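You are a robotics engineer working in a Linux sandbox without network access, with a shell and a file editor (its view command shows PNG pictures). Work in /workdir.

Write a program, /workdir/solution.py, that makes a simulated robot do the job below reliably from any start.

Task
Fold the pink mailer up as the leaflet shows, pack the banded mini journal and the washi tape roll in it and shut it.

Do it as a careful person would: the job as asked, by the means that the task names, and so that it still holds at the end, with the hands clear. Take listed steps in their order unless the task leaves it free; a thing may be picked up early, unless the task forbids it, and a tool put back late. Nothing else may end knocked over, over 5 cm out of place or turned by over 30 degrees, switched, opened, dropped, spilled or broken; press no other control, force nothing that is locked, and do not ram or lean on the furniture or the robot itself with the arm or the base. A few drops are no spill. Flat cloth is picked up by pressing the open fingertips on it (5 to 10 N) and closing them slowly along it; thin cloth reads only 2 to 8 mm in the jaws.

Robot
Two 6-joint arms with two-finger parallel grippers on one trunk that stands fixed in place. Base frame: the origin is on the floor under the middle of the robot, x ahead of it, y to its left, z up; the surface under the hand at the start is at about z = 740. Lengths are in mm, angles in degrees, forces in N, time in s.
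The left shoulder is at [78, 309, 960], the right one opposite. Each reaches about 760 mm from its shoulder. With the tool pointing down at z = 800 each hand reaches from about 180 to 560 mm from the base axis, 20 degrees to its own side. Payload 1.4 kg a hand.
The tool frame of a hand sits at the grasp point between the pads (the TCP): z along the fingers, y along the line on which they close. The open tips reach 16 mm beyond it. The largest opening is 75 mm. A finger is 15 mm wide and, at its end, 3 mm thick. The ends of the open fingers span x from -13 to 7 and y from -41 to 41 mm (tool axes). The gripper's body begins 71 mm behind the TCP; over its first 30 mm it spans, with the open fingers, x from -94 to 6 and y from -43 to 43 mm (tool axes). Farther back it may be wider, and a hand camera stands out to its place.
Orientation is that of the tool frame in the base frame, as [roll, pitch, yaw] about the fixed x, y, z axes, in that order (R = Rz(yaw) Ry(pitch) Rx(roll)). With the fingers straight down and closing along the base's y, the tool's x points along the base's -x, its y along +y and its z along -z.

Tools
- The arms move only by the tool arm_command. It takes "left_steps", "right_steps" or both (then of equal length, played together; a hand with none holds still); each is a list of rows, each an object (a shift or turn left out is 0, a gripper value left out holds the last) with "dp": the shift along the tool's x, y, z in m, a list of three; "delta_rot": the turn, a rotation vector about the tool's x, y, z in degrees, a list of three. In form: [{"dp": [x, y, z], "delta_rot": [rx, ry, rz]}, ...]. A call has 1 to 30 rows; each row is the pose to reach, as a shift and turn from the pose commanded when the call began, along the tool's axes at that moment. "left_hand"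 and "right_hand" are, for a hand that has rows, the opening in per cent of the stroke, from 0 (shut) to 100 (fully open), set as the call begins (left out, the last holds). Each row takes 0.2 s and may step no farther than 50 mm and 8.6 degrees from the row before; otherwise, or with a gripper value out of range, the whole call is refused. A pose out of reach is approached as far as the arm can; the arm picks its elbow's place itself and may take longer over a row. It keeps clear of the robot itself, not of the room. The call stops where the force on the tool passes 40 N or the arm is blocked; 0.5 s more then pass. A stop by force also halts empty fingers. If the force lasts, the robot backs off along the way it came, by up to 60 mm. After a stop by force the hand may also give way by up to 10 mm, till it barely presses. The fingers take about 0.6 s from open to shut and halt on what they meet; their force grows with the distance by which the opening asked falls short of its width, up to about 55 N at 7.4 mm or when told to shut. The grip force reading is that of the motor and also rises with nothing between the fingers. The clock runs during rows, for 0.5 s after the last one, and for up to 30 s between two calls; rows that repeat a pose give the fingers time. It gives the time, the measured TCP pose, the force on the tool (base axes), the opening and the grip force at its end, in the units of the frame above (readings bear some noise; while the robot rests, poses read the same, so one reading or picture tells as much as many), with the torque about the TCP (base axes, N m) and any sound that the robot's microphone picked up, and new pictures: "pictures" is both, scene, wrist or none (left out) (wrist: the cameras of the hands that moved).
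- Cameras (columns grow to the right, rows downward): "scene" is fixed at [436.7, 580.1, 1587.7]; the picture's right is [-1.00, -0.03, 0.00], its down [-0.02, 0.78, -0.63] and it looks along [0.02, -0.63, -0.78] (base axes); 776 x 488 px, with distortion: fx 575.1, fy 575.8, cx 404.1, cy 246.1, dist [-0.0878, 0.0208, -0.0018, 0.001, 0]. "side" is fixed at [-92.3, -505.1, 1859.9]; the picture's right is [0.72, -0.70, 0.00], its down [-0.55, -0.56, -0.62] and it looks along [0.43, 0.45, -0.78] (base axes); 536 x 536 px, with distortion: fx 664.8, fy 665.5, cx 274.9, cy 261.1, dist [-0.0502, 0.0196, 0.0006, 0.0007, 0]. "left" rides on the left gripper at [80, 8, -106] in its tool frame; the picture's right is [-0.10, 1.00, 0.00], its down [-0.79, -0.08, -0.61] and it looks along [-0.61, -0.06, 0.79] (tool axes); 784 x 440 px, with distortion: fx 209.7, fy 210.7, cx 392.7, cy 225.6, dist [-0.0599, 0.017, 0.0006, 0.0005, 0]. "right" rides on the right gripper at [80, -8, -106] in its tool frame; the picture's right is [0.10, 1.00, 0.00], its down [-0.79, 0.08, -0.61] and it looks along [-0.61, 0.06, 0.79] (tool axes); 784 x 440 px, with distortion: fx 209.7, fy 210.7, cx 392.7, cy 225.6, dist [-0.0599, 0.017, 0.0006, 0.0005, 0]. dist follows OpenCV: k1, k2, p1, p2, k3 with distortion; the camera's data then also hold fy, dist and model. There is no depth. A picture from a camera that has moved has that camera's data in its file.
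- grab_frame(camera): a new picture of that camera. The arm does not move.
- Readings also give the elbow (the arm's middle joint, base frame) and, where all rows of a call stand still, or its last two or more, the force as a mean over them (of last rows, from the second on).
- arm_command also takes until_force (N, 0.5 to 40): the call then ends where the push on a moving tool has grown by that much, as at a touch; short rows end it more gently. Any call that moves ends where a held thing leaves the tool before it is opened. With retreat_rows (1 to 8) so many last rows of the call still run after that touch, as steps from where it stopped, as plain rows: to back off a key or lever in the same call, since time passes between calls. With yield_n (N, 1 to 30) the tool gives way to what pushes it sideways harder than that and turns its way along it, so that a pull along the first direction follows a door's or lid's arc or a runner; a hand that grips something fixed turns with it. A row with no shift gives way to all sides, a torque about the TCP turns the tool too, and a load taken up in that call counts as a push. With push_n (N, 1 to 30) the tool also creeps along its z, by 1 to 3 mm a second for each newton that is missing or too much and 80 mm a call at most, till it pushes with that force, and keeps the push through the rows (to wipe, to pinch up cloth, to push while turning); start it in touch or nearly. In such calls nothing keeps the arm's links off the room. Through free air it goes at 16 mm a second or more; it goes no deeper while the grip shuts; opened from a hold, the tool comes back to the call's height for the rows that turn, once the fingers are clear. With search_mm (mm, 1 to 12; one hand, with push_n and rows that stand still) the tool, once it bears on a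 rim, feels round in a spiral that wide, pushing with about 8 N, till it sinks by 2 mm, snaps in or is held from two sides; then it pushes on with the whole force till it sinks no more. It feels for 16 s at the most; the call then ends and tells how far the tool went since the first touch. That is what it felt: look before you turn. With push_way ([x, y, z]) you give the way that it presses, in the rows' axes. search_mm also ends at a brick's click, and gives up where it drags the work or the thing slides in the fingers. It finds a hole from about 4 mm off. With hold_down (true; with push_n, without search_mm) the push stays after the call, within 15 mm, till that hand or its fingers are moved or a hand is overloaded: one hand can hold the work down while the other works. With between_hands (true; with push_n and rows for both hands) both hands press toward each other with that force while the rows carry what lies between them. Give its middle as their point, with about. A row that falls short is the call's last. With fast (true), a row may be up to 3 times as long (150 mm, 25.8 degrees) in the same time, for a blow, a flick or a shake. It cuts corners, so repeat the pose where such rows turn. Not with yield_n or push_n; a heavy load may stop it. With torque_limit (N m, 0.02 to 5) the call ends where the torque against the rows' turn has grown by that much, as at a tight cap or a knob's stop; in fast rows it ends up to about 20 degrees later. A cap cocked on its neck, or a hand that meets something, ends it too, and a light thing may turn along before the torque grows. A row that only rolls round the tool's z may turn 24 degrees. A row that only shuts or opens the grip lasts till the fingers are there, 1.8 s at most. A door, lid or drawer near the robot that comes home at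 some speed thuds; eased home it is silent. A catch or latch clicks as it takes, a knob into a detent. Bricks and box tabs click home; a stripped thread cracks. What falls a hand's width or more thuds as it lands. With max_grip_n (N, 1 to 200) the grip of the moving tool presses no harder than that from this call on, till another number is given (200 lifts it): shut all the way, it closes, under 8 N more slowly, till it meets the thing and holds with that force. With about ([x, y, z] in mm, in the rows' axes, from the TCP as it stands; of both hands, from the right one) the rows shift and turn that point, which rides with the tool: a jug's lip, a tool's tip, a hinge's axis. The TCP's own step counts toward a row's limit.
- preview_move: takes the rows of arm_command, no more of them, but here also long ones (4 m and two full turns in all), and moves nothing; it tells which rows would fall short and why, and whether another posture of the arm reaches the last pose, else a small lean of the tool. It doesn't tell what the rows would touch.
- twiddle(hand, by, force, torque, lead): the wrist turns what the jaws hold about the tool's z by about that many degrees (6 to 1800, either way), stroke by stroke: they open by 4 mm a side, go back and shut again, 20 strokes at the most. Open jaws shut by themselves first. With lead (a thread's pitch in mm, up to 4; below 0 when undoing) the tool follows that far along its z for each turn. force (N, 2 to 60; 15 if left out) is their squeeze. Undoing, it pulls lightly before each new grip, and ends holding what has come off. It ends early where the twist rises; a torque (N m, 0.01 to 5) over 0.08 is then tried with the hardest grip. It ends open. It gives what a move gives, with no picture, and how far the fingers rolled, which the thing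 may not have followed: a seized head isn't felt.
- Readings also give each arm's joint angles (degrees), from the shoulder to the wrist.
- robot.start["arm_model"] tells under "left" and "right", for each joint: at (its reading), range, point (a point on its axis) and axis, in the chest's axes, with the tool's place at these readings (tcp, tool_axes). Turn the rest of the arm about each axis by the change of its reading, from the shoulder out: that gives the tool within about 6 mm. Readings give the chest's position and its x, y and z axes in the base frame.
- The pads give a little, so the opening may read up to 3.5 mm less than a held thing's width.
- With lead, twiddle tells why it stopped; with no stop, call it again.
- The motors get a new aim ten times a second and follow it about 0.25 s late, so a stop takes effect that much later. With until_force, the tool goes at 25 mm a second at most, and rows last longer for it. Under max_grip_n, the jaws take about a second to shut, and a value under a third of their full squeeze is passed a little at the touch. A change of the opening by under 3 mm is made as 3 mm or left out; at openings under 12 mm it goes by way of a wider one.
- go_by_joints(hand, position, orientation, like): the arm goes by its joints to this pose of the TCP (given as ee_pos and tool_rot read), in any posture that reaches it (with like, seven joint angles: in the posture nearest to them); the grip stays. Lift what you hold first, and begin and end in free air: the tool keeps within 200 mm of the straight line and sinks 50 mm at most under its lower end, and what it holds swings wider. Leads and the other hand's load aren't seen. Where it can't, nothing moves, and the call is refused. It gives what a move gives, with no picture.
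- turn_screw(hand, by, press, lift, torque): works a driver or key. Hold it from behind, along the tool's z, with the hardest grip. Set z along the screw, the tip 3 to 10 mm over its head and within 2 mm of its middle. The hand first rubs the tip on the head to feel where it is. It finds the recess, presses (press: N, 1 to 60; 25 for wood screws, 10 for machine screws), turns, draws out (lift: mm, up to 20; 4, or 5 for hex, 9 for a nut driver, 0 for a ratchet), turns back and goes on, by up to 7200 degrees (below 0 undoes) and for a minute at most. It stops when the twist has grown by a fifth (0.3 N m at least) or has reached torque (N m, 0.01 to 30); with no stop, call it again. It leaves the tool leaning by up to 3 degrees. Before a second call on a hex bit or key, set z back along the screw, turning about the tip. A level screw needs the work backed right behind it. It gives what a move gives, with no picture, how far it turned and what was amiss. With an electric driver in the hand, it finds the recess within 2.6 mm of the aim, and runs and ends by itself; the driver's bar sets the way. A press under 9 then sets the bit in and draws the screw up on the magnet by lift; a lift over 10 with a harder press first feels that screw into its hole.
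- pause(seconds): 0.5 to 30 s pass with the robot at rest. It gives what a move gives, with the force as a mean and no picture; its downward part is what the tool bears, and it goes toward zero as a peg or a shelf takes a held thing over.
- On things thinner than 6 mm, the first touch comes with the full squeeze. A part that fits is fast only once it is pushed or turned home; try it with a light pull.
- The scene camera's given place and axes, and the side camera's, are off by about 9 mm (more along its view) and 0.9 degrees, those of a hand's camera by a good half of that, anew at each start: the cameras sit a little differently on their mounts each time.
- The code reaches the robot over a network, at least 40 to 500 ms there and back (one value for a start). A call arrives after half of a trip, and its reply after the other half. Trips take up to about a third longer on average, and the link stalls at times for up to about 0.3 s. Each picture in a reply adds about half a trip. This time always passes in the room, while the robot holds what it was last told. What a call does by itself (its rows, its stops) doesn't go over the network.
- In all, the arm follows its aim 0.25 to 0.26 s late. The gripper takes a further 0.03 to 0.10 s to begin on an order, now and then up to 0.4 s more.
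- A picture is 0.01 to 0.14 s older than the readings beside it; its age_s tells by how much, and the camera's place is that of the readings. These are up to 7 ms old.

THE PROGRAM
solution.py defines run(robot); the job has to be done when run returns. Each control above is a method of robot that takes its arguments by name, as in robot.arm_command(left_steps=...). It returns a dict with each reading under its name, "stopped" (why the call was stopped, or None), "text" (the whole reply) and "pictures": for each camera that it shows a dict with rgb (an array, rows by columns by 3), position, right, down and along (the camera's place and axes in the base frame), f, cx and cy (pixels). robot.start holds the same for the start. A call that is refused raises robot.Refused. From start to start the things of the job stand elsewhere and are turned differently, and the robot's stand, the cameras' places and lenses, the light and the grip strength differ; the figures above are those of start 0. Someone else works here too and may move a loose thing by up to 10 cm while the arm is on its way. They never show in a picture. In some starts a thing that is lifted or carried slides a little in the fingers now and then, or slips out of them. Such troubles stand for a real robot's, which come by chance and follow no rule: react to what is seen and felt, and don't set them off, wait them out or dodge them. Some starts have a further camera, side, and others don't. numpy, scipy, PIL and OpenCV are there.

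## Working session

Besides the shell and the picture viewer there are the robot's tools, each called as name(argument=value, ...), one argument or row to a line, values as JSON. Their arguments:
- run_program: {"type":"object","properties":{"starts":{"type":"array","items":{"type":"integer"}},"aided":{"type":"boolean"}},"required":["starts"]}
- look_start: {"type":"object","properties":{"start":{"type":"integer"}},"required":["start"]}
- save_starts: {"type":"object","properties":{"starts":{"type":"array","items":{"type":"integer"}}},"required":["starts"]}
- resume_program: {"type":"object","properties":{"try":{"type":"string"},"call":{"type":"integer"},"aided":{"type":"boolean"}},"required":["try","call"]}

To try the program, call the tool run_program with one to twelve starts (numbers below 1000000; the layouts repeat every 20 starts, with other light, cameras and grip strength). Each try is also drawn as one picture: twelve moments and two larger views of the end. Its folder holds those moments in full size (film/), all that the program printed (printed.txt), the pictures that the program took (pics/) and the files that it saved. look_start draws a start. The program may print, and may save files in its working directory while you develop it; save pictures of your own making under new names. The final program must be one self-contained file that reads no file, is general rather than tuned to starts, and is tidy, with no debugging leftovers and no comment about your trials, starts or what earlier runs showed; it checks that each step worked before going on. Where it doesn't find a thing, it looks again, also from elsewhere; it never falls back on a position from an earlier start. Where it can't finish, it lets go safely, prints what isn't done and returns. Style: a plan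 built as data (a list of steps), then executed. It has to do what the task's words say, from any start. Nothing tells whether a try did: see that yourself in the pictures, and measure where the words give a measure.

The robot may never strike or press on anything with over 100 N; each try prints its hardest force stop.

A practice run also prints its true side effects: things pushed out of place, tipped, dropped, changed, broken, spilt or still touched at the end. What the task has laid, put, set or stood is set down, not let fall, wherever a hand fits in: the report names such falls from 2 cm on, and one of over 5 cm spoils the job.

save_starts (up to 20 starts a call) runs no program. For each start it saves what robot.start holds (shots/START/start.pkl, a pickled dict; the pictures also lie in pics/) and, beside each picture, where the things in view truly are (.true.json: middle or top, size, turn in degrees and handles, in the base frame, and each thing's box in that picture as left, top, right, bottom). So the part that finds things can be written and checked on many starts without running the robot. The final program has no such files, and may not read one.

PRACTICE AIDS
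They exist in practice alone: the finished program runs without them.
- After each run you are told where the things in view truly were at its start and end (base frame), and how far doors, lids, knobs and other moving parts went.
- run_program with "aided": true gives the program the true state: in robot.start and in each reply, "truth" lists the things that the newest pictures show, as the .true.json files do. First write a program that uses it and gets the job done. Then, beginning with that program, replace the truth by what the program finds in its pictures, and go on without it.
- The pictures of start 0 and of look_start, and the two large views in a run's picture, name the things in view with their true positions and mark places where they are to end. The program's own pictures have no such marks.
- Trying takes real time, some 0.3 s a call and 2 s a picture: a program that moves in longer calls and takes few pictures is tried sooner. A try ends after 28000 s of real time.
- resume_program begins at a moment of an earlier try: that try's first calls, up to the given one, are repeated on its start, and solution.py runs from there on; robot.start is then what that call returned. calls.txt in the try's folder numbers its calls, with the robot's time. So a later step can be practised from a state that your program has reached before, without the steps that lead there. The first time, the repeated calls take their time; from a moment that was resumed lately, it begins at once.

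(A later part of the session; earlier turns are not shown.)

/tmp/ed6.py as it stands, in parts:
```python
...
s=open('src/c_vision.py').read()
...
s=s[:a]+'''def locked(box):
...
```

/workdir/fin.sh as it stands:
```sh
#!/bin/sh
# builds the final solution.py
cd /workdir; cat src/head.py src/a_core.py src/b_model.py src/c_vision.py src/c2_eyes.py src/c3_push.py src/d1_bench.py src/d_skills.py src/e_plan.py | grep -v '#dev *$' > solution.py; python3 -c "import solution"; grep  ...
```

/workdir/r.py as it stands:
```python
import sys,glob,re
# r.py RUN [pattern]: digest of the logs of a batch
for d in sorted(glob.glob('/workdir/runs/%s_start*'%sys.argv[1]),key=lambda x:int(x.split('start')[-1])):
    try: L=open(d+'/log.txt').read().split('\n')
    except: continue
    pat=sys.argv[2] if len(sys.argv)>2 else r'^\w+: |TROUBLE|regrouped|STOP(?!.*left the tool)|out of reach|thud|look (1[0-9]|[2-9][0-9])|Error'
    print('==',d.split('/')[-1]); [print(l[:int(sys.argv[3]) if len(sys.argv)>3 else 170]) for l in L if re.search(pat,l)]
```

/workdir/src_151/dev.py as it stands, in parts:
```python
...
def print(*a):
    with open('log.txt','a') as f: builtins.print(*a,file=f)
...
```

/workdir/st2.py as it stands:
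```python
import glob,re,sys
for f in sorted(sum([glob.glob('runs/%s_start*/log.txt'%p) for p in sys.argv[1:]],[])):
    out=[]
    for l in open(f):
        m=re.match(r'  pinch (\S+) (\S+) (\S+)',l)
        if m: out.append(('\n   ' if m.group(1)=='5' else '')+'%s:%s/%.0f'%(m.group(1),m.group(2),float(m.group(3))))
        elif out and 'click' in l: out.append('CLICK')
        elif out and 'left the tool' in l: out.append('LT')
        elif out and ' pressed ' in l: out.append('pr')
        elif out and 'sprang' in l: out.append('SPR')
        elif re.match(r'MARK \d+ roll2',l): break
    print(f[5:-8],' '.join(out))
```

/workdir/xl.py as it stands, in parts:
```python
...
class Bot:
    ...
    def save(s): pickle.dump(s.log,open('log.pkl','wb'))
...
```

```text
truly, at the start (base frame, mm): pink mailer middle [235.0, 214.0, 741.0], turned -99.0 degrees; banded mini journal middle [289.0, -144.0, 752.0], turned 150.0 degrees; pink mailer inside top [239.0, 214.0, 743.0], turned -99.0 degrees; washi tape roll middle [342.0, -66.0, 752.0], turned -34.0 degrees; order board middle [311.0, -111.0, 742.0], turned 146.0 degrees; pink mailer back wall middle [315.0, 202.0, 741.0], turned to -0.0 degrees (shut 90.0, open 0.0); pink mailer right inner wall middle [208.0, 35.0, 741.0], turned to -0.0 degrees (shut 90.0, open 0.0); pink mailer left back ear middle [329.0, 309.0, 741.0], turned to 0.0 degrees (shut 90.0, open 0.0); pink mailer lid middle [393.0, 191.0, 741.0], turned to -0.0 degrees (shut 90.0, open 0.0); pink mailer right wall top middle [213.0, 66.0, 741.0], turned to -0.0 degrees (shut 90.0, open 0.0); pink mailer left lid wing middle [408.0, 288.0, 741.0], turned to 0.0 degrees (shut 90.0, open 0.0); pink mailer left outer wall middle [253.0, 331.0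, 741.0], turned to -0.0 degrees (shut 90.0, open 0.0); pink mailer right back ear middle [297.0, 96.0, 741.0], turned to 0.0 degrees (shut 90.0, open 0.0); pink mailer right outer wall middle [218.0, 98.0, 741.0], turned to -0.0 degrees (shut 90.0, open 0.0); pink mailer left wall top middle [257.0, 363.0, 741.0], turned to -0.0 degrees (shut 90.0, open 0.0); pink mailer right lid wing middle [378.0, 94.0, 741.0], turned to 0.0 degrees (shut 90.0, open 0.0)
truly, at the end (base frame, mm): pink mailer lid middle [400.0, 92.0, 797.0], turned to 91.5 degrees (shut 90.0, open 0.0); pink mailer right wall top middle [400.0, 7.0, 800.0], turned to 89.3 degrees (shut 90.0, open 0.0); pink mailer front wall middle [347.0, 92.0, 770.0], turned to 89.3 degrees (shut 90.0, open 0.0); pink mailer tuck flap middle [350.0, 92.0, 769.0], turned to 88.1 degrees (shut 90.0, open 0.0); pink mailer right lid wing middle [401.0, 16.0, 776.0], turned to 92.3 degrees (shut 90.0, open 0.0); pink mailer right front ear middle [371.0, 7.0, 769.0], turned to 89.4 degrees (shut 90.0, open 0.0); pink mailer right inner wall middle [400.0, 11.0, 771.0], turned to 90.0 degrees (shut 90.0, open 0.0); pink mailer right outer wall middle [400.0, 4.0, 771.0], turned to 89.5 degrees (shut 90.0, open 0.0); pink mailer back wall middle [450.0, 93.0, 771.0], turned to 91.2 degrees (shut 90.0, open 0.0); pink mailer left wall top middle [398.0, 178.0, 799.0], turned to 94.1 degrees (shut 90.0, open 0.0); pink mailer left lid wing middle [399.0, 170.0, 776.0], turned to 89.0 degrees (shut 90.0, open 0.0); pink mailer left inner wall middle [398.0, 174.0, 771.0], turned to 85.2 degrees (shut 90.0, open 0.0); pink mailer left outer wall middle [398.0, 181.0, 771.0], turned to 89.5 degrees (shut 90.0, open 0.0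); order board middle [311.0, -111.0, 742.0], turned 146.0 degrees; mailer leaflet middle [706.0, 89.0, 873.0], turned -100.0 degrees
truly, parts that move: pink mailer back wall turns from 90 (shut) to 0 (open) degrees: -0 at the start, -0.2 to 91.3 on the way, 91.2 at the end; pink mailer right inner wall turns from 90 (shut) to 0 (open) degrees: -0 at the start, -0 to 112.4 on the way, 90 at the end; pink mailer left back ear turns from 90 (shut) to 0 (open) degrees: 0 at the start, -20.3 to 144.8 on the way, 89.6 at the end; pink mailer lid turns from 90 (shut) to 0 (open) degrees: -0 at the start, -12.1 to 91.5 on the way, 91.5 at the end; pink mailer right wall top turns from 90 (shut) to 0 (open) degrees: -0 at the start, -0 to 92.3 on the way, 89.3 at the end; pink mailer left lid wing turns from 90 (shut) to 0 (open) degrees: 0 at the start, -0.5 to 148.7 on the way, 89 at the end; pink mailer left outer wall turns from 90 (shut) to 0 (open) degrees: -0 at the start, -2.5 to 90.4 on the way, 89.5 at the end; pink mailer right back ear turns from 90 (shut) to 0 (open) degrees: 0 at the start, -18.7 to 144.5 on the way, 89.4 at the end
done [] 0 cheats 2 clicks 1177s

start 94: the program ran to its end; ended at 1126 s after 753 calls; force stops 0; side effects: none; picture: runs/158_start94/film.png
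truly, at the start (base frame, mm): pink mailer middle [407.0, 151.0, 741.0], turned -72.0 degrees; banded mini journal middle [505.0, -134.0, 752.0], turned 132.0 degrees; pink mailer inside top [411.0, 152.0, 743.0], turned -72.0 degrees; washi tape roll middle [580.0, -75.0, 752.0], turned -52.0 degrees; pink mailer left front ear middle [299.0, 229.0, 741.0], turned to -0.0 degrees (shut 90.0, open 0.0); pink mailer left outer wall middle [371.0, 263.0, 741.0], turned to -0.0 degrees (shut 90.0, open 0.0); pink mailer left wall top middle [361.0, 294.0, 741.0], turned to -0.0 degrees (shut 90.0, open 0.0); pink mailer front wall middle [331.0, 126.0, 741.0], turned to 0.0 degrees (shut 90.0, open 0.0); pink mailer left inner wall middle [351.0, 324.0, 741.0], turned to -0.0 degrees (shut 90.0, open 0.0); pink mailer left back ear middle [449.0, 278.0, 741.0], turned to 0.0 degrees (shut 90.0, open 0.0); pink mailer back wall middle [484.0, 176.0, 741.0], turned to -0.0 degrees (shut 90.0, open 0.0); pink mailer right front ear middle [365.0, 25.0, 741.0], turned to -0.0 degrees (shut 90.0, open 0.0); pink mailer left lid wing middle [529.0, 294.0, 741.0], turned to 0.0 degrees (shut 90.0, open 0.0); pink mailer right outer wall middle [443.0, 39.0, 741.0], turned to -0.0 degrees (shut 90.0, open 0.0); pink mailer lid middle [559.0, 200.0, 741.0], turned to -0.0 degrees (shut 90.0, open 0.0); pink mailer right back ear middle [515.0, 73.0, 741.0], turned to 0.0 degrees (shut 90.0, open 0.0)
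truly, at the end (base frame, mm): pink mailer middle [403.0, 96.0, 741.0], turned -89.0 degrees; pink mailer lid middle [404.0, 96.0, 797.0], turned to 91.5 degrees (shut 90.0, open 0.0); pink mailer right wall top middle [405.0, 11.0, 799.0], turned to 93.1 degrees (shut 90.0, open 0.0); pink mailer front wall middle [351.0, 95.0, 770.0], turned to 89.3 degrees (shut 90.0, open 0.0); pink mailer tuck flap middle [354.0, 95.0, 769.0], turned to 88.1 degrees (shut 90.0, open 0.0); pink mailer right lid wing middle [406.0, 20.0, 776.0], turned to 93.7 degrees (shut 90.0, open 0.0); pink mailer right front ear middle [375.0, 10.0, 769.0], turned to 89.4 degrees (shut 90.0, open 0.0); pink mailer right inner wall middle [405.0, 15.0, 771.0], turned to 86.2 degrees (shut 90.0, open 0.0); pink mailer right outer wall middle [405.0, 8.0, 771.0], turned to 89.5 degrees (shut 90.0, open 0.0); pink mailer back wall middle [454.0, 97.0, 771.0], turned to 91.2 degrees (shut 90.0, open 0.0); pink mailer left wall top middle [402.0, 181.0, 799.0], turned to 94.6 degrees (shut 90.0, open 0.0); pink mailer left lid wing middle [403.0, 173.0, 776.0], turned to 88.9 degrees (shut 90.0, open 0.0); pink mailer left inner wall middle [402.0, 177.0, 771.0], turned to 84.7 degrees (shut 90.0, open 0.0); pink mailer left outer wall middle [402.0, 185.0, 771.0], turned to 89.5 degrees (shut 90.0, open 0.0); order board middle [536.0, -109.0, 742.0], turned 128.0 degrees
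truly, parts that move: pink mailer left front ear turns from 90 (shut) to 0 (open) degrees: -0 at the start, -19.9 to 141.4 on the way, 89.4 at the end; pink mailer left outer wall turns from 90 (shut) to 0 (open) degrees: -0 at the start, -5 to 90.4 on the way, 89.5 at the end; pink mailer left wall top turns from 90 (shut) to 0 (open) degrees: -0 at the start, -0 to 98.9 on the way, 94.6 at the end; pink mailer front wall turns from 90 (shut) to 0 (open) degrees: 0 at the start, 0 to 143.4 on the way, 89.3 at the end; pink mailer left inner wall turns from 90 (shut) to 0 (open) degrees: -0 at the start, -0 to 111.8 on the way, 84.7 at the end; pink mailer left back ear turns from 90 (shut) to 0 (open) degrees: 0 at the start, -20.1 to 143.4 on the way, 89.5 at the end; pink mailer back wall turns from 90 (shut) to 0 (open) degrees: -0 at the start, -0.2 to 91.6 on the way, 91.2 at the end; pink mailer right front ear turns from 90 (shut) to 0 (open) degrees: -0 at the start, -17.5 to 143.5 on the way, 89.4 at the end
done [] 0 cheats 2 clicks 1040s

start 77: the program ran to its end; ended at 1236 s after 743 calls; force stops 0; side effects: none; picture: runs/158_start77/film.png
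truly, at the start (base frame, mm): pink mailer middle [381.0, 169.0, 741.0], turned -66.0 degrees; banded mini journal middle [385.0, -198.0, 752.0], turned -177.0 degrees; pink mailer inside top [385.0, 171.0, 743.0], turned -66.0 degrees; washi tape roll middle [386.0, -103.0, 752.0], turned -1.0 degrees; pink mailer front wall middle [307.0, 137.0, 741.0], turned to 0.0 degrees (shut 90.0, open 0.0); pink mailer left outer wall middle [334.0, 277.0, 741.0], turned to -0.0 degrees (shut 90.0, open 0.0); pink mailer left front ear middle [265.0, 236.0, 741.0], turned to -0.0 degrees (shut 90.0, open 0.0); pink mailer left wall top middle [321.0, 307.0, 741.0], turned to -0.0 degrees (shut 90.0, open 0.0); pink mailer back wall middle [455.0, 202.0, 741.0], turned to -0.0 degrees (shut 90.0, open 0.0); pink mailer left back ear middle [410.0, 299.0, 741.0], turned to 0.0 degrees (shut 90.0, open 0.0); pink mailer left inner wall middle [308.0, 336.0, 741.0], turned to -0.0 degrees (shut 90.0, open 0.0); pink mailer right front ear middle [351.0, 39.0, 741.0], turned to -0.0 degrees (shut 90.0, open 0.0); pink mailer right outer wall middle [428.0, 62.0, 741.0], turned to -0.0 degrees (shut 90.0, open 0.0); pink mailer right back ear middle [496.0, 102.0, 741.0], turned to 0.0 degrees (shut 90.0, open 0.0); pink mailer lid middle [527.0, 233.0, 741.0], turned to -0.0 degrees (shut 90.0, open 0.0); pink mailer left lid wing middle [488.0, 323.0, 741.0], turned to 0.0 degrees (shut 90.0, open 0.0)
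truly, at the end (base frame, mm): pink mailer middle [399.0, 97.0, 741.0], turned -89.0 degrees; pink mailer lid middle [400.0, 97.0, 797.0], turned to 91.2 degrees (shut 90.0, open 0.0); pink mailer right wall top middle [400.0, 11.0, 800.0], turned to 87.1 degrees (shut 90.0, open 0.0); pink mailer tuck flap middle [351.0, 96.0, 770.0], turned to 88.4 degrees (shut 90.0, open 0.0); pink mailer front wall middle [348.0, 96.0, 770.0], turned to 89.3 degrees (shut 90.0, open 0.0); pink mailer right lid wing middle [401.0, 20.0, 776.0], turned to 90.0 degrees (shut 90.0, open 0.0); pink mailer right front ear middle [371.0, 11.0, 769.0], turned to 89.4 degrees (shut 90.0, open 0.0); pink mailer right inner wall middle [400.0, 15.0, 772.0], turned to 92.1 degrees (shut 90.0, open 0.0); pink mailer right outer wall middle [400.0, 8.0, 771.0], turned to 89.5 degrees (shut 90.0, open 0.0); pink mailer back wall middle [450.0, 97.0, 771.0], turned to 91.2 degrees (shut 90.0, open 0.0); pink mailer left wall top middle [399.0, 182.0, 799.0], turned to 94.3 degrees (shut 90.0, open 0.0); pink mailer left lid wing middle [400.0, 174.0, 776.0], turned to 89.1 degrees (shut 90.0, open 0.0); pink mailer left inner wall middle [399.0, 178.0, 771.0], turned to 84.9 degrees (shut 90.0, open 0.0); pink mailer left outer wall middle [399.0, 185.0, 771.0], turned to 89.5 degrees (shut 90.0, open 0.0); order board middle [385.0, -158.0, 742.0], turned 179.0 degrees
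truly, parts that move: pink mailer front wall turns from 90 (shut) to 0 (open) degrees: 0 at the start, 0 to 142.8 on the way, 89.3 at the end; pink mailer left outer wall turns from 90 (shut) to 0 (open) degrees: -0 at the start, -3.9 to 90.4 on the way, 89.5 at the end; pink mailer left front ear turns from 90 (shut) to 0 (open) degrees: -0 at the start, -18.6 to 146.3 on the way, 89.4 at the end; pink mailer left wall top turns from 90 (shut) to 0 (open) degrees: -0 at the start, -0 to 99.3 on the way, 94.3 at the end; pink mailer back wall turns from 90 (shut) to 0 (open) degrees: -0 at the start, -0.8 to 91.3 on the way, 91.2 at the end; pink mailer left back ear turns from 90 (shut) to 0 (open) degrees: 0 at the start, -20.1 to 146.4 on the way, 89.6 at the end; pink mailer left inner wall turns from 90 (shut) to 0 (open) degrees: -0 at the start, -0 to 110.9 on the way, 84.9 at the end; pink mailer right front ear turns from 90 (shut) to 0 (open) degrees: -0 at the start, -16.3 to 138.9 on the way, 89.4 at the end
done [] 0 cheats 2 clicks 1099s

start 79: the program ran to its end; ended at 1224 s after 808 calls; force stops 0; side effects: none; picture: runs/158_start79/film.png
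truly, at the start (base frame, mm): pink mailer middle [260.0, 226.0, 741.0], turned -88.0 degrees; banded mini journal middle [219.0, -68.0, 752.0], turned 83.0 degrees; pink mailer inside top [264.0, 226.0, 743.0], turned -88.0 degrees; washi tape roll middle [312.0, -86.0, 752.0], turned -101.0 degrees; order board middle [258.0, -75.0, 742.0], turned 79.0 degrees; pink mailer back wall middle [341.0, 229.0, 741.0], turned to -0.0 degrees (shut 90.0, open 0.0); pink mailer right inner wall middle [267.0, 45.0, 741.0], turned to -0.0 degrees (shut 90.0, open 0.0); pink mailer left back ear middle [335.0, 336.0, 741.0], turned to 0.0 degrees (shut 90.0, open 0.0); pink mailer left outer wall middle [256.0, 344.0, 741.0], turned to -0.0 degrees (shut 90.0, open 0.0); pink mailer right wall top middle [266.0, 76.0, 741.0], turned to -0.0 degrees (shut 90.0, open 0.0); pink mailer left wall top middle [255.0, 376.0, 741.0], turned to -0.0 degrees (shut 90.0, open 0.0); pink mailer front wall middle [180.0, 223.0, 741.0], turned to 0.0 degrees (shut 90.0, open 0.0); pink mailer left front ear middle [177.0, 331.0, 741.0], turned to -0.0 degrees (shut 90.0, open 0.0); pink mailer right outer wall middle [265.0, 109.0, 741.0], turned to -0.0 degrees (shut 90.0, open 0.0); pink mailer lid middle [420.0, 232.0, 741.0], turned to -0.0 degrees (shut 90.0, open 0.0); pink mailer left lid wing middle [416.0, 330.0, 741.0], turned to 0.0 degrees (shut 90.0, open 0.0)
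truly, at the end (base frame, mm): pink mailer lid middle [409.0, 90.0, 797.0], turned to 91.5 degrees (shut 90.0, open 0.0); pink mailer right wall top middle [411.0, 5.0, 800.0], turned to 88.4 degrees (shut 90.0, open 0.0); pink mailer front wall middle [356.0, 88.0, 770.0], turned to 89.3 degrees (shut 90.0, open 0.0); pink mailer tuck flap middle [359.0, 88.0, 769.0], turned to 88.1 degrees (shut 90.0, open 0.0); pink mailer right lid wing middle [412.0, 14.0, 776.0], turned to 91.3 degrees (shut 90.0, open 0.0); pink mailer right front ear middle [382.0, 4.0, 769.0], turned to 89.4 degrees (shut 90.0, open 0.0); pink mailer right inner wall middle [411.0, 9.0, 772.0], turned to 90.8 degrees (shut 90.0, open 0.0); pink mailer right outer wall middle [411.0, 1.0, 771.0], turned to 89.5 degrees (shut 90.0, open 0.0); pink mailer back wall middle [459.0, 92.0, 771.0], turned to 91.2 degrees (shut 90.0, open 0.0); pink mailer left wall top middle [405.0, 175.0, 799.0], turned to 94.5 degrees (shut 90.0, open 0.0); pink mailer left lid wing middle [407.0, 167.0, 776.0], turned to 88.9 degrees (shut 90.0, open 0.0); pink mailer left inner wall middle [405.0, 171.0, 771.0], turned to 84.8 degrees (shut 90.0, open 0.0); pink mailer left outer wall middle [405.0, 178.0, 771.0], turned to 89.5 degrees (shut 90.0, open 0.0); order board middle [258.0, -76.0, 742.0], turned 79.0 degrees; mailer leaflet middle [698.0, 229.0, 873.0], turned -72.0 degrees
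truly, parts that move: pink mailer back wall turns from 90 (shut) to 0 (open) degrees: -0 at the start, -1.4 to 91.3 on the way, 91.2 at the end; pink mailer right inner wall turns from 90 (shut) to 0 (open) degrees: -0 at the start, -0 to 110.8 on the way, 90.8 at the end; pink mailer left back ear turns from 90 (shut) to 0 (open) degrees: 0 at the start, -19.5 to 143.4 on the way, 89.5 at the end; pink mailer left outer wall turns from 90 (shut) to 0 (open) degrees: -0 at the start, -4 to 90.4 on the way, 89.5 at the end; pink mailer right wall top turns from 90 (shut) to 0 (open) degrees: -0 at the start, -0 to 92.3 on the way, 88.4 at the end; pink mailer left wall top turns from 90 (shut) to 0 (open) degrees: -0 at the start, -0.1 to 99.3 on the way, 94.5 at the end; pink mailer front wall turns from 90 (shut) to 0 (open) degrees: 0 at the start, -0.1 to 142.9 on the way, 89.3 at the end; pink mailer left front ear turns from 90 (shut) to 0 (open) degrees: -0 at the start, -18.7 to 141.6 on the way, 89.4 at the end
done ['pack1'] 0 cheats 2 clicks 1162s
```

```bash
cd /workdir && cp solution_151.py solution.py && python3 st2.py 158 | cut -c1-170; python3 r.py 158 '^\w+: |JUMP|LOST|STOP(?!.*left the tool)|thud|settle miss|look (1[0-9]|[2-9][0-9])' 130 | head -50
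```

```text
158_start200 
   5:8.6/36 8.5:9.0/26 8.5:9.3/8 CLICK pr LT LT LT 
   5:8.6/39 8.5:8.6/30 8.5:9.3/9 CLICK pr
158_start201 
   5:8.7/39 8.5:8.8/29 8.5:9.2/8 CLICK pr 
   5:8.7/39 8.5:8.8/27 8.5:9.2/8 CLICK pr
158_start203 
   5:8.6/35 8.5:8.8/23 8.5:9.4/7 CLICK pr 
   5:8.6/35 8.5:10.4/5 CLICK pr
158_start204 
   5:8.5/40 8.5:8.7/33 8.5:8.8/30 8.5:9.2/9 CLICK pr 
   5:8.5/40 8.5:9.9/5 8.5:9.2/10 CLICK pr
158_start205 
   5:8.6/35 8.5:9.4/9 CLICK pr 
   5:8.6/36 8.5:8.6/26 8.5:9.4/8 CLICK pr
158_start206 
   5:8.6/34 8.5:8.8/26 8.5:9.4/8 CLICK pr LT 
   5:8.6/33 8.5:9.2/8 CLICK pr
158_start77 
   5:8.6/37 8.5:8.8/28 8.5:9.4/8 CLICK pr LT 
   5:8.8/34 8.5:9.4/9 CLICK pr
158_start79 
   5:8.6/33 8.5:8.8/24 8.5:9.4/7 CLICK pr LT 
   5:8.6/34 8.5:10.3/5 8.5:9.4/9 CLICK pr
158_start80 
   5:8.6/33 8.5:8.9/25 8.5:9.4/8 CLICK pr 
   5:8.6/38 8.5:8.9/25 8.5:9.1/9 CLICK pr
158_start84 
   5:8.6/42 8.5:8.6/32 8.5:8.8/31 8.5:9.2/9 CLICK pr 
   5:8.6/39 8.5:10.0/4 CLICK pr
158_start86 
   5:8.5/32 8.5:9.0/23 8.5:9.2/8 CLICK pr LT 
   5:8.7/32 8.5:9.0/22 8.5:9.2/7 CLICK pr
158_start94 
   5:8.6/42 8.5:8.7/32 8.5:9.1/10 CLICK pr LT 
   5:8.6/42 8.5:10.3/4 8.5:9.3/9 CLICK pr
== 158_start77
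  270 look 16 ri ri=18(5)  
== 158_start79
  settle miss 4
pack1: the journal is not to be seen in the mailer
== 158_start80
255 STOP ('stopped in row 5 (right hand): the arm was blocked; the commanded pose is now the measured one', [363.1, 65.5, 799.3], 
pack2: the tape is no longer there
  710 look 12 flap lid=92(85) rt=86(93) ri=93(86)  
== 158_start84
== 158_start86
== 158_start94
  settle miss 7
== 158_start200
== 158_start201
  326 look 32 li lt~62(91)  
== 158_start203
== 158_start204
pack2: the tape is no longer there
== 158_start205
== 158_start206
```

```bash
cd /workdir && sed -n '/MARK .* roll2/,/MARK .* pack2/p' runs/158_start79/log.txt | cut -c1-190; ls runs/158_start79/pics | wc -l; ls runs/158_start79/film
```

```text
MARK 552 roll2 t=824 [404  96 -90   0   0   0] front=89 back=90 lfe=90 lbe=90 lw=3 lo=90 lt=93 li=86 rfe=90 rbe=90 ro=90 rt=93 ri=86
  spot journal 1.0 [209.6 -70.9  86. ]
  route lack 0 [ 98.6 145.   98.  247.1] [ 33.6  48.6  -8.1 274.6]
  hover 1.23 [213.1 -69.4  81.5]
  gripped journal 52.7
  route lack 1 [ 23.6  38.6  -1.3 280.4] [  8.2  42.5  58.7 235.7]
  578 look 3 lfe lt=87(93) li=93(86) ri=90(86) off [ 0  0 -2  0  0  0]  
  584 down | err [-1.2  0.4  9.6] F [ 1.7 -1.9  3.5] w 52.7
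  packed? journal 1472
pack1: the journal is not to be seen in the mailer
MARK 590 TROUBLE pack1 t=879 [400  93 -90   0   0  -1] front=88 back=90 lfe=90 lbe=90 lo=90 lt=93 li=86 rfe=90 rbe=90 ro=90 rt=93 ri=86
  594 look 3 lo lt=87(93) li=93(86) ri=90(86) off [ 0 -1 -2  0  0  0]  
  600 look 3 lo lt=87(93) li=93(86) ri=90(86)  
MARK 600 regrouped t=885 [405  90 -89   0   0  -1] front=88 back=90 lfe=90 lbe=90 lo=90 lt=93 li=86 rfe=90 rbe=90 ro=90 rt=93 ri=86
  packed? journal 2592
  608 look 3 lo lt=87(93) li=93(86) ri=90(86)  
MARK 608 pack1 t=885 [405  90 -89   0   0  -1] front=88 back=90 lfe=90 lbe=90 lo=90 lt=93 li=86 rfe=90 rbe=90 ro=90 rt=93 ri=86
  spot tape 1.5 [305.6 -87.2   1.5]
  hover 2.05 [282.8 -70.4   6. ]
  hover 2.03 [282.  -70.4   1.5]
  gripped tape 40.7
  636 look 3 lo lt=87(93) li=93(86) ri=90(86) off [-1 -2 -2  0  0  0]  
  643 down | err [-0.5  0.2  2.5] F [ 0.4 -0.8  1. ] w 40.7
  packed? tape 500
  653 look 3 lo lt=87(93) li=93(86) ri=90(86) off [-1 -1 -2  0  0  0]  
MARK 653 pack2 t=931 [405  90 -89   0   0  -1] front=87 back=90 lfe=90 lbe=90 lo=90 lt=93 li=86 rfe=90 rbe=90 ro=90 rt=93 ri=86
730
00_0s.png
01_175s.png
02_413s.png
03_642s.png
04_743s.png
05_864s.png
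06_901s.png
07_939s.png
08_1009s.png
09_1072s.png
10_1162s.png
11_1224s.png
```

```bash
cd /workdir && python3 - <<'E'
from PIL import Image
import glob
fs=['runs/158_start79/film/%s.png'%n for n in ('06_901s','07_939s','11_1224s')]
ims=[Image.open(f).convert('RGB') for f in fs]; print([i.size for i in ims])
W=sum(i.width for i in ims); o=Image.new('RGB',(W,ims[0].height)); x=0
for i in ims: o.paste(i,(x,0)); x+=i.width
o.thumbnail((1800,900)); o.save('v79.png')
E
ls runs/158_start79/pics | awk -F_ '$1>=583 && $1<=660' | grep png | tr '\n' ' '
```

```text
[(640, 400), (640, 400), (640, 400)]
586_right.png 587_scene.png 588_side.png 591_scene.png 592_side.png 593_left.png 594_right.png 603_scene.png 604_side.png 605_left.png 606_right.png 615_scene.png 616_side.png 617_left.png 618_right.png 619_scene.png 620_side.png 621_left.png 622_right.png 625_scene.png 626_side.png 627_left.png 628_right.png 629_scene.png 630_side.png 631_left.png 632_right.png 633_scene.png 634_side.png 635_left.png 636_right.png 639_right.png 640_scene.png 641_side.png 644_scene.png 645_side.png 646_left.png 647_right.png 650_scene.png 651_side.png 652_left.png 653_right.png 
```

View /workdir/v79.png

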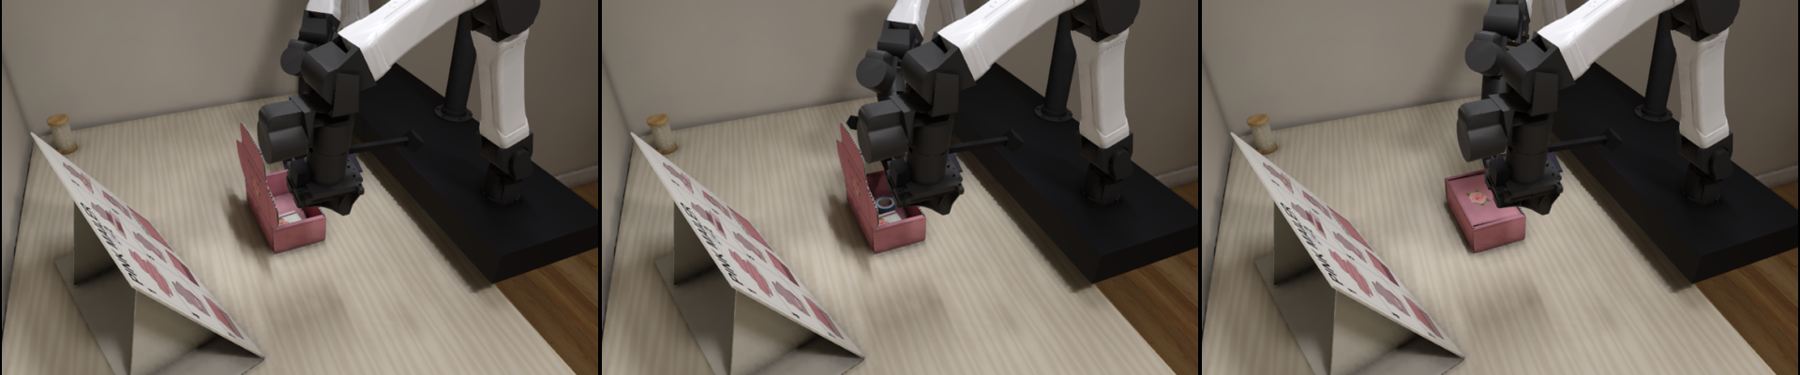

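```bash
cd /workdir && python3 - <<'E'
from PIL import Image
fs=['runs/158_start79/pics/%s.png'%n for n in ('586_right','647_right')]
ims=[Image.open(f).convert('RGB') for f in fs]
W=sum(i.width for i in ims); o=Image.new('RGB',(W,ims[0].height)); x=0
for i in ims: o.paste(i,(x,0)); x+=i.width
o.save('v79b.png')
E
./fin.sh; python3 -m pyflakes solution.py 2>/dev/null | head; diff solution_151.py solution.py
```

```text
2259:            print('%s: %s' % (waiting[0].title, trouble))
2270:    print('Not done: ' + '; '.join(step.title for step in undone) if undone else 'The mailer is folded, packed and shut.')
2270 solution.py
231,232c231
<         self.width = reply[self.hand + '_width']
<         self.force = np.array(reply[self.hand + '_contact_force'])
---
>         self.width, self.squeeze = reply[self.hand + '_width'], reply[self.hand + '_finger_force']
293c292
<         self.clicks = 0
---
>         self.clicks = self.knocks = 0
301a301
>         self.knocks += 'passed its limit' in (reply['stopped'] or '')
1244c1244,1247
<         return self.rig.move({hand: list(waypoints)}, **options)
---
>         knocks = self.rig.knocks
>         unhindered = self.rig.move({hand: list(waypoints)}, **options)
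>         require(self.rig.knocks == knocks, 'the %s hand ran into something' % hand)
>         return unhindered
1654c1657,1658
<         require(self.go(hand, *path, speed=speed), 'the %s arm was stopped at the side flap' % hand)
---
>         if not self.go(hand, *path, speed=speed):
>             require(self.go(hand, (T, 0.6 * path[-1][1]), speed=speed), 'the %s arm was stopped at the side flap' % hand)
1755,1769c1759,1769
<         for attempt in range(3):
<             if hand + ' inner' in locked(self.box):
<                 self.reach(hand, SideFlap(self.box, hand).jaws((-16.5, 75), 90, 26, ahead=28)[0], 26)
<                 self.rig.settle(hand)
<                 self.go(hand, SideFlap(self.box, hand).jaws((-16.5, 16), 90, 26), speed=50)
<             else:
<                 self.roll_over(hand)
<             self.seat_tab(hand)
<             self.box = self.box.folded({**rolled(hand), 'front': 88})
<             self.look(hand)
<             self.check_wall(hand, hand + ' inner' in locked(self.box), 'sprang back')
<             self.press_wall(hand)
<             if hand in self.fast_sides():
<                 return
<         raise Trouble('the %s wall did not click home' % hand)
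---
>         if hand + ' inner' in locked(self.box):
>             self.reach(hand, SideFlap(self.box, hand).jaws((-16.5, 75), 90, 26, ahead=28)[0], 26)
>             self.rig.settle(hand)
>             self.go(hand, SideFlap(self.box, hand).jaws((-16.5, 16), 90, 26), speed=30)
>         else:
>             self.roll_over(hand)
>         self.seat_tab(hand)
>         self.box = self.box.folded({**rolled(hand), 'front': 88})
>         self.look(hand)
>         self.check_wall(hand, hand + ' inner' in locked(self.box), 'sprang back')
>         self.press_wall(hand)
1820c1820
<         """Pinch the foot of a rolled wall over its slot and stroke it down; with no click, once more in a lighter pinch."""
---
>         """Pinch the foot of a rolled wall over its slot and stroke it down till it clicks; only a light pinch lets it slide."""
1823c1823
<         def pinch(height, force, pinch=0):
---
>         def pinch(height, force, pinch):
1826,1833c1826,1835
<         for widths in ((5, 11, 8), (12.5, 9)):
<             for width in widths:
<                 self.go(hand, pinch(17, 2, 2), width=width, speed=15, dwell=3)
<             self.check_wall(hand, 7.5 < arm.width < widths[-1] + 5, 'did not close on its ears')
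<             self.go(hand, pinch(16, 6, 7), pinch(12, 13.5, 7), speed=15, dwell=3)
<             self.go(hand, pinch(12, 2, 2), speed=30)
<             if hand in self.fast_sides():
<                 break
---
>         self.go(hand, pinch(17, 2, 2), width=5, max_grip_n=200, speed=15, dwell=3)
>         self.check_wall(hand, 7.5 < arm.width < 13, 'did not close on its ears')
>         for _ in range(8):
>             self.go(hand, pinch(17, 2, 2), width=12.2, speed=15, dwell=3)
>             self.go(hand, pinch(17, 2, 2), width=8.5, max_grip_n=7, dwell=7)
>             if arm.squeeze < 14:
>                 self.go(hand, pinch(16, 6, 7), pinch(12, 13.5, 7), speed=15, dwell=3)
>                 self.go(hand, pinch(12, 2, 2), speed=30)
>                 if hand in self.fast_sides():
>                     break
1837c1839
<         self.go(hand, flap.jaws((-16.5, 14), 90, 26), width=26, speed=60, dwell=1)
---
>         self.go(hand, flap.jaws((-16.5, 14), 90, 26), width=26, max_grip_n=200, speed=60, dwell=1)
```

View /workdir/v79b.png

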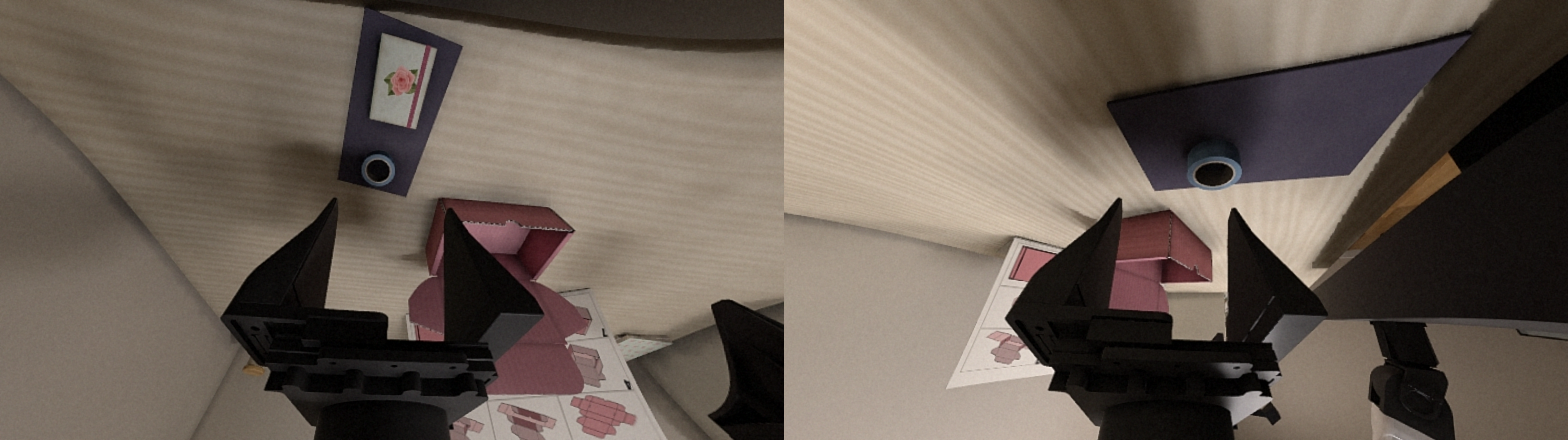

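```bash
cd /workdir && ls runs/158_start79/pics | awk -F_ '$1>=654 && $1<=715' | grep 'right.png' | tr '\n' ' '; python3 - <<'E'
from PIL import Image
import glob
fs=[f for f in sorted(glob.glob('runs/158_start79/pics/*_right.png')) if 612<=int(f.split('/')[-1][:3])<=690]
print(fs)
fs=[fs[0],fs[1]]+fs[-4:]
ims=[Image.open(f).convert('RGB').resize((588,330)) for f in fs]
o=Image.new('RGB',(588*3,660))
for k,i in enumerate(ims): o.paste(i,(588*(k%3),330*(k//3)))
o.save('v79c.png')
E
```

```text
664_right.png 677_right.png 681_right.png 687_right.png 695_right.png 713_right.png ['runs/158_start79/pics/618_right.png', 'runs/158_start79/pics/622_right.png', 'runs/158_start79/pics/628_right.png', 'runs/158_start79/pics/632_right.png', 'runs/158_start79/pics/636_right.png', 'runs/158_start79/pics/639_right.png', 'runs/158_start79/pics/647_right.png', 'runs/158_start79/pics/653_right.png', 'runs/158_start79/pics/664_right.png', 'runs/158_start79/pics/677_right.png', 'runs/158_start79/pics/681_right.png', 'runs/158_start79/pics/687_right.png']
```

View /workdir/v79c.png

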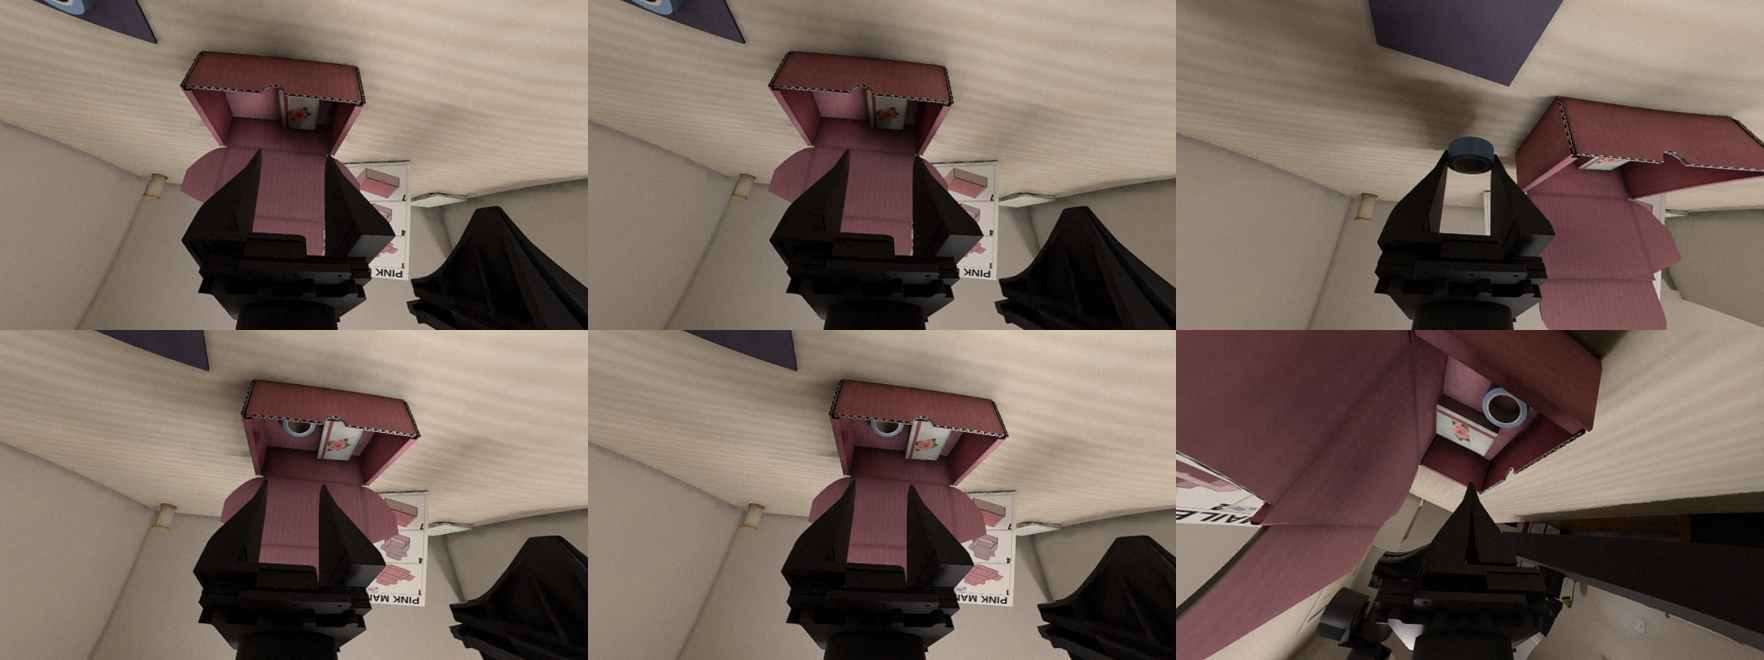

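```bash
cd /workdir && ./fin.sh && cp solution.py solution_159.py && rm -rf src_159 && cp -r src src_159 && ls runs | grep -c '_start2\(1[2-9]\|2[0-3]\)$'
```

```text
2259:            print('%s: %s' % (waiting[0].title, trouble))
2270:    print('Not done: ' + '; '.join(step.title for step in undone) if undone else 'The mailer is folded, packed and shut.')
2270 solution.py
0
```

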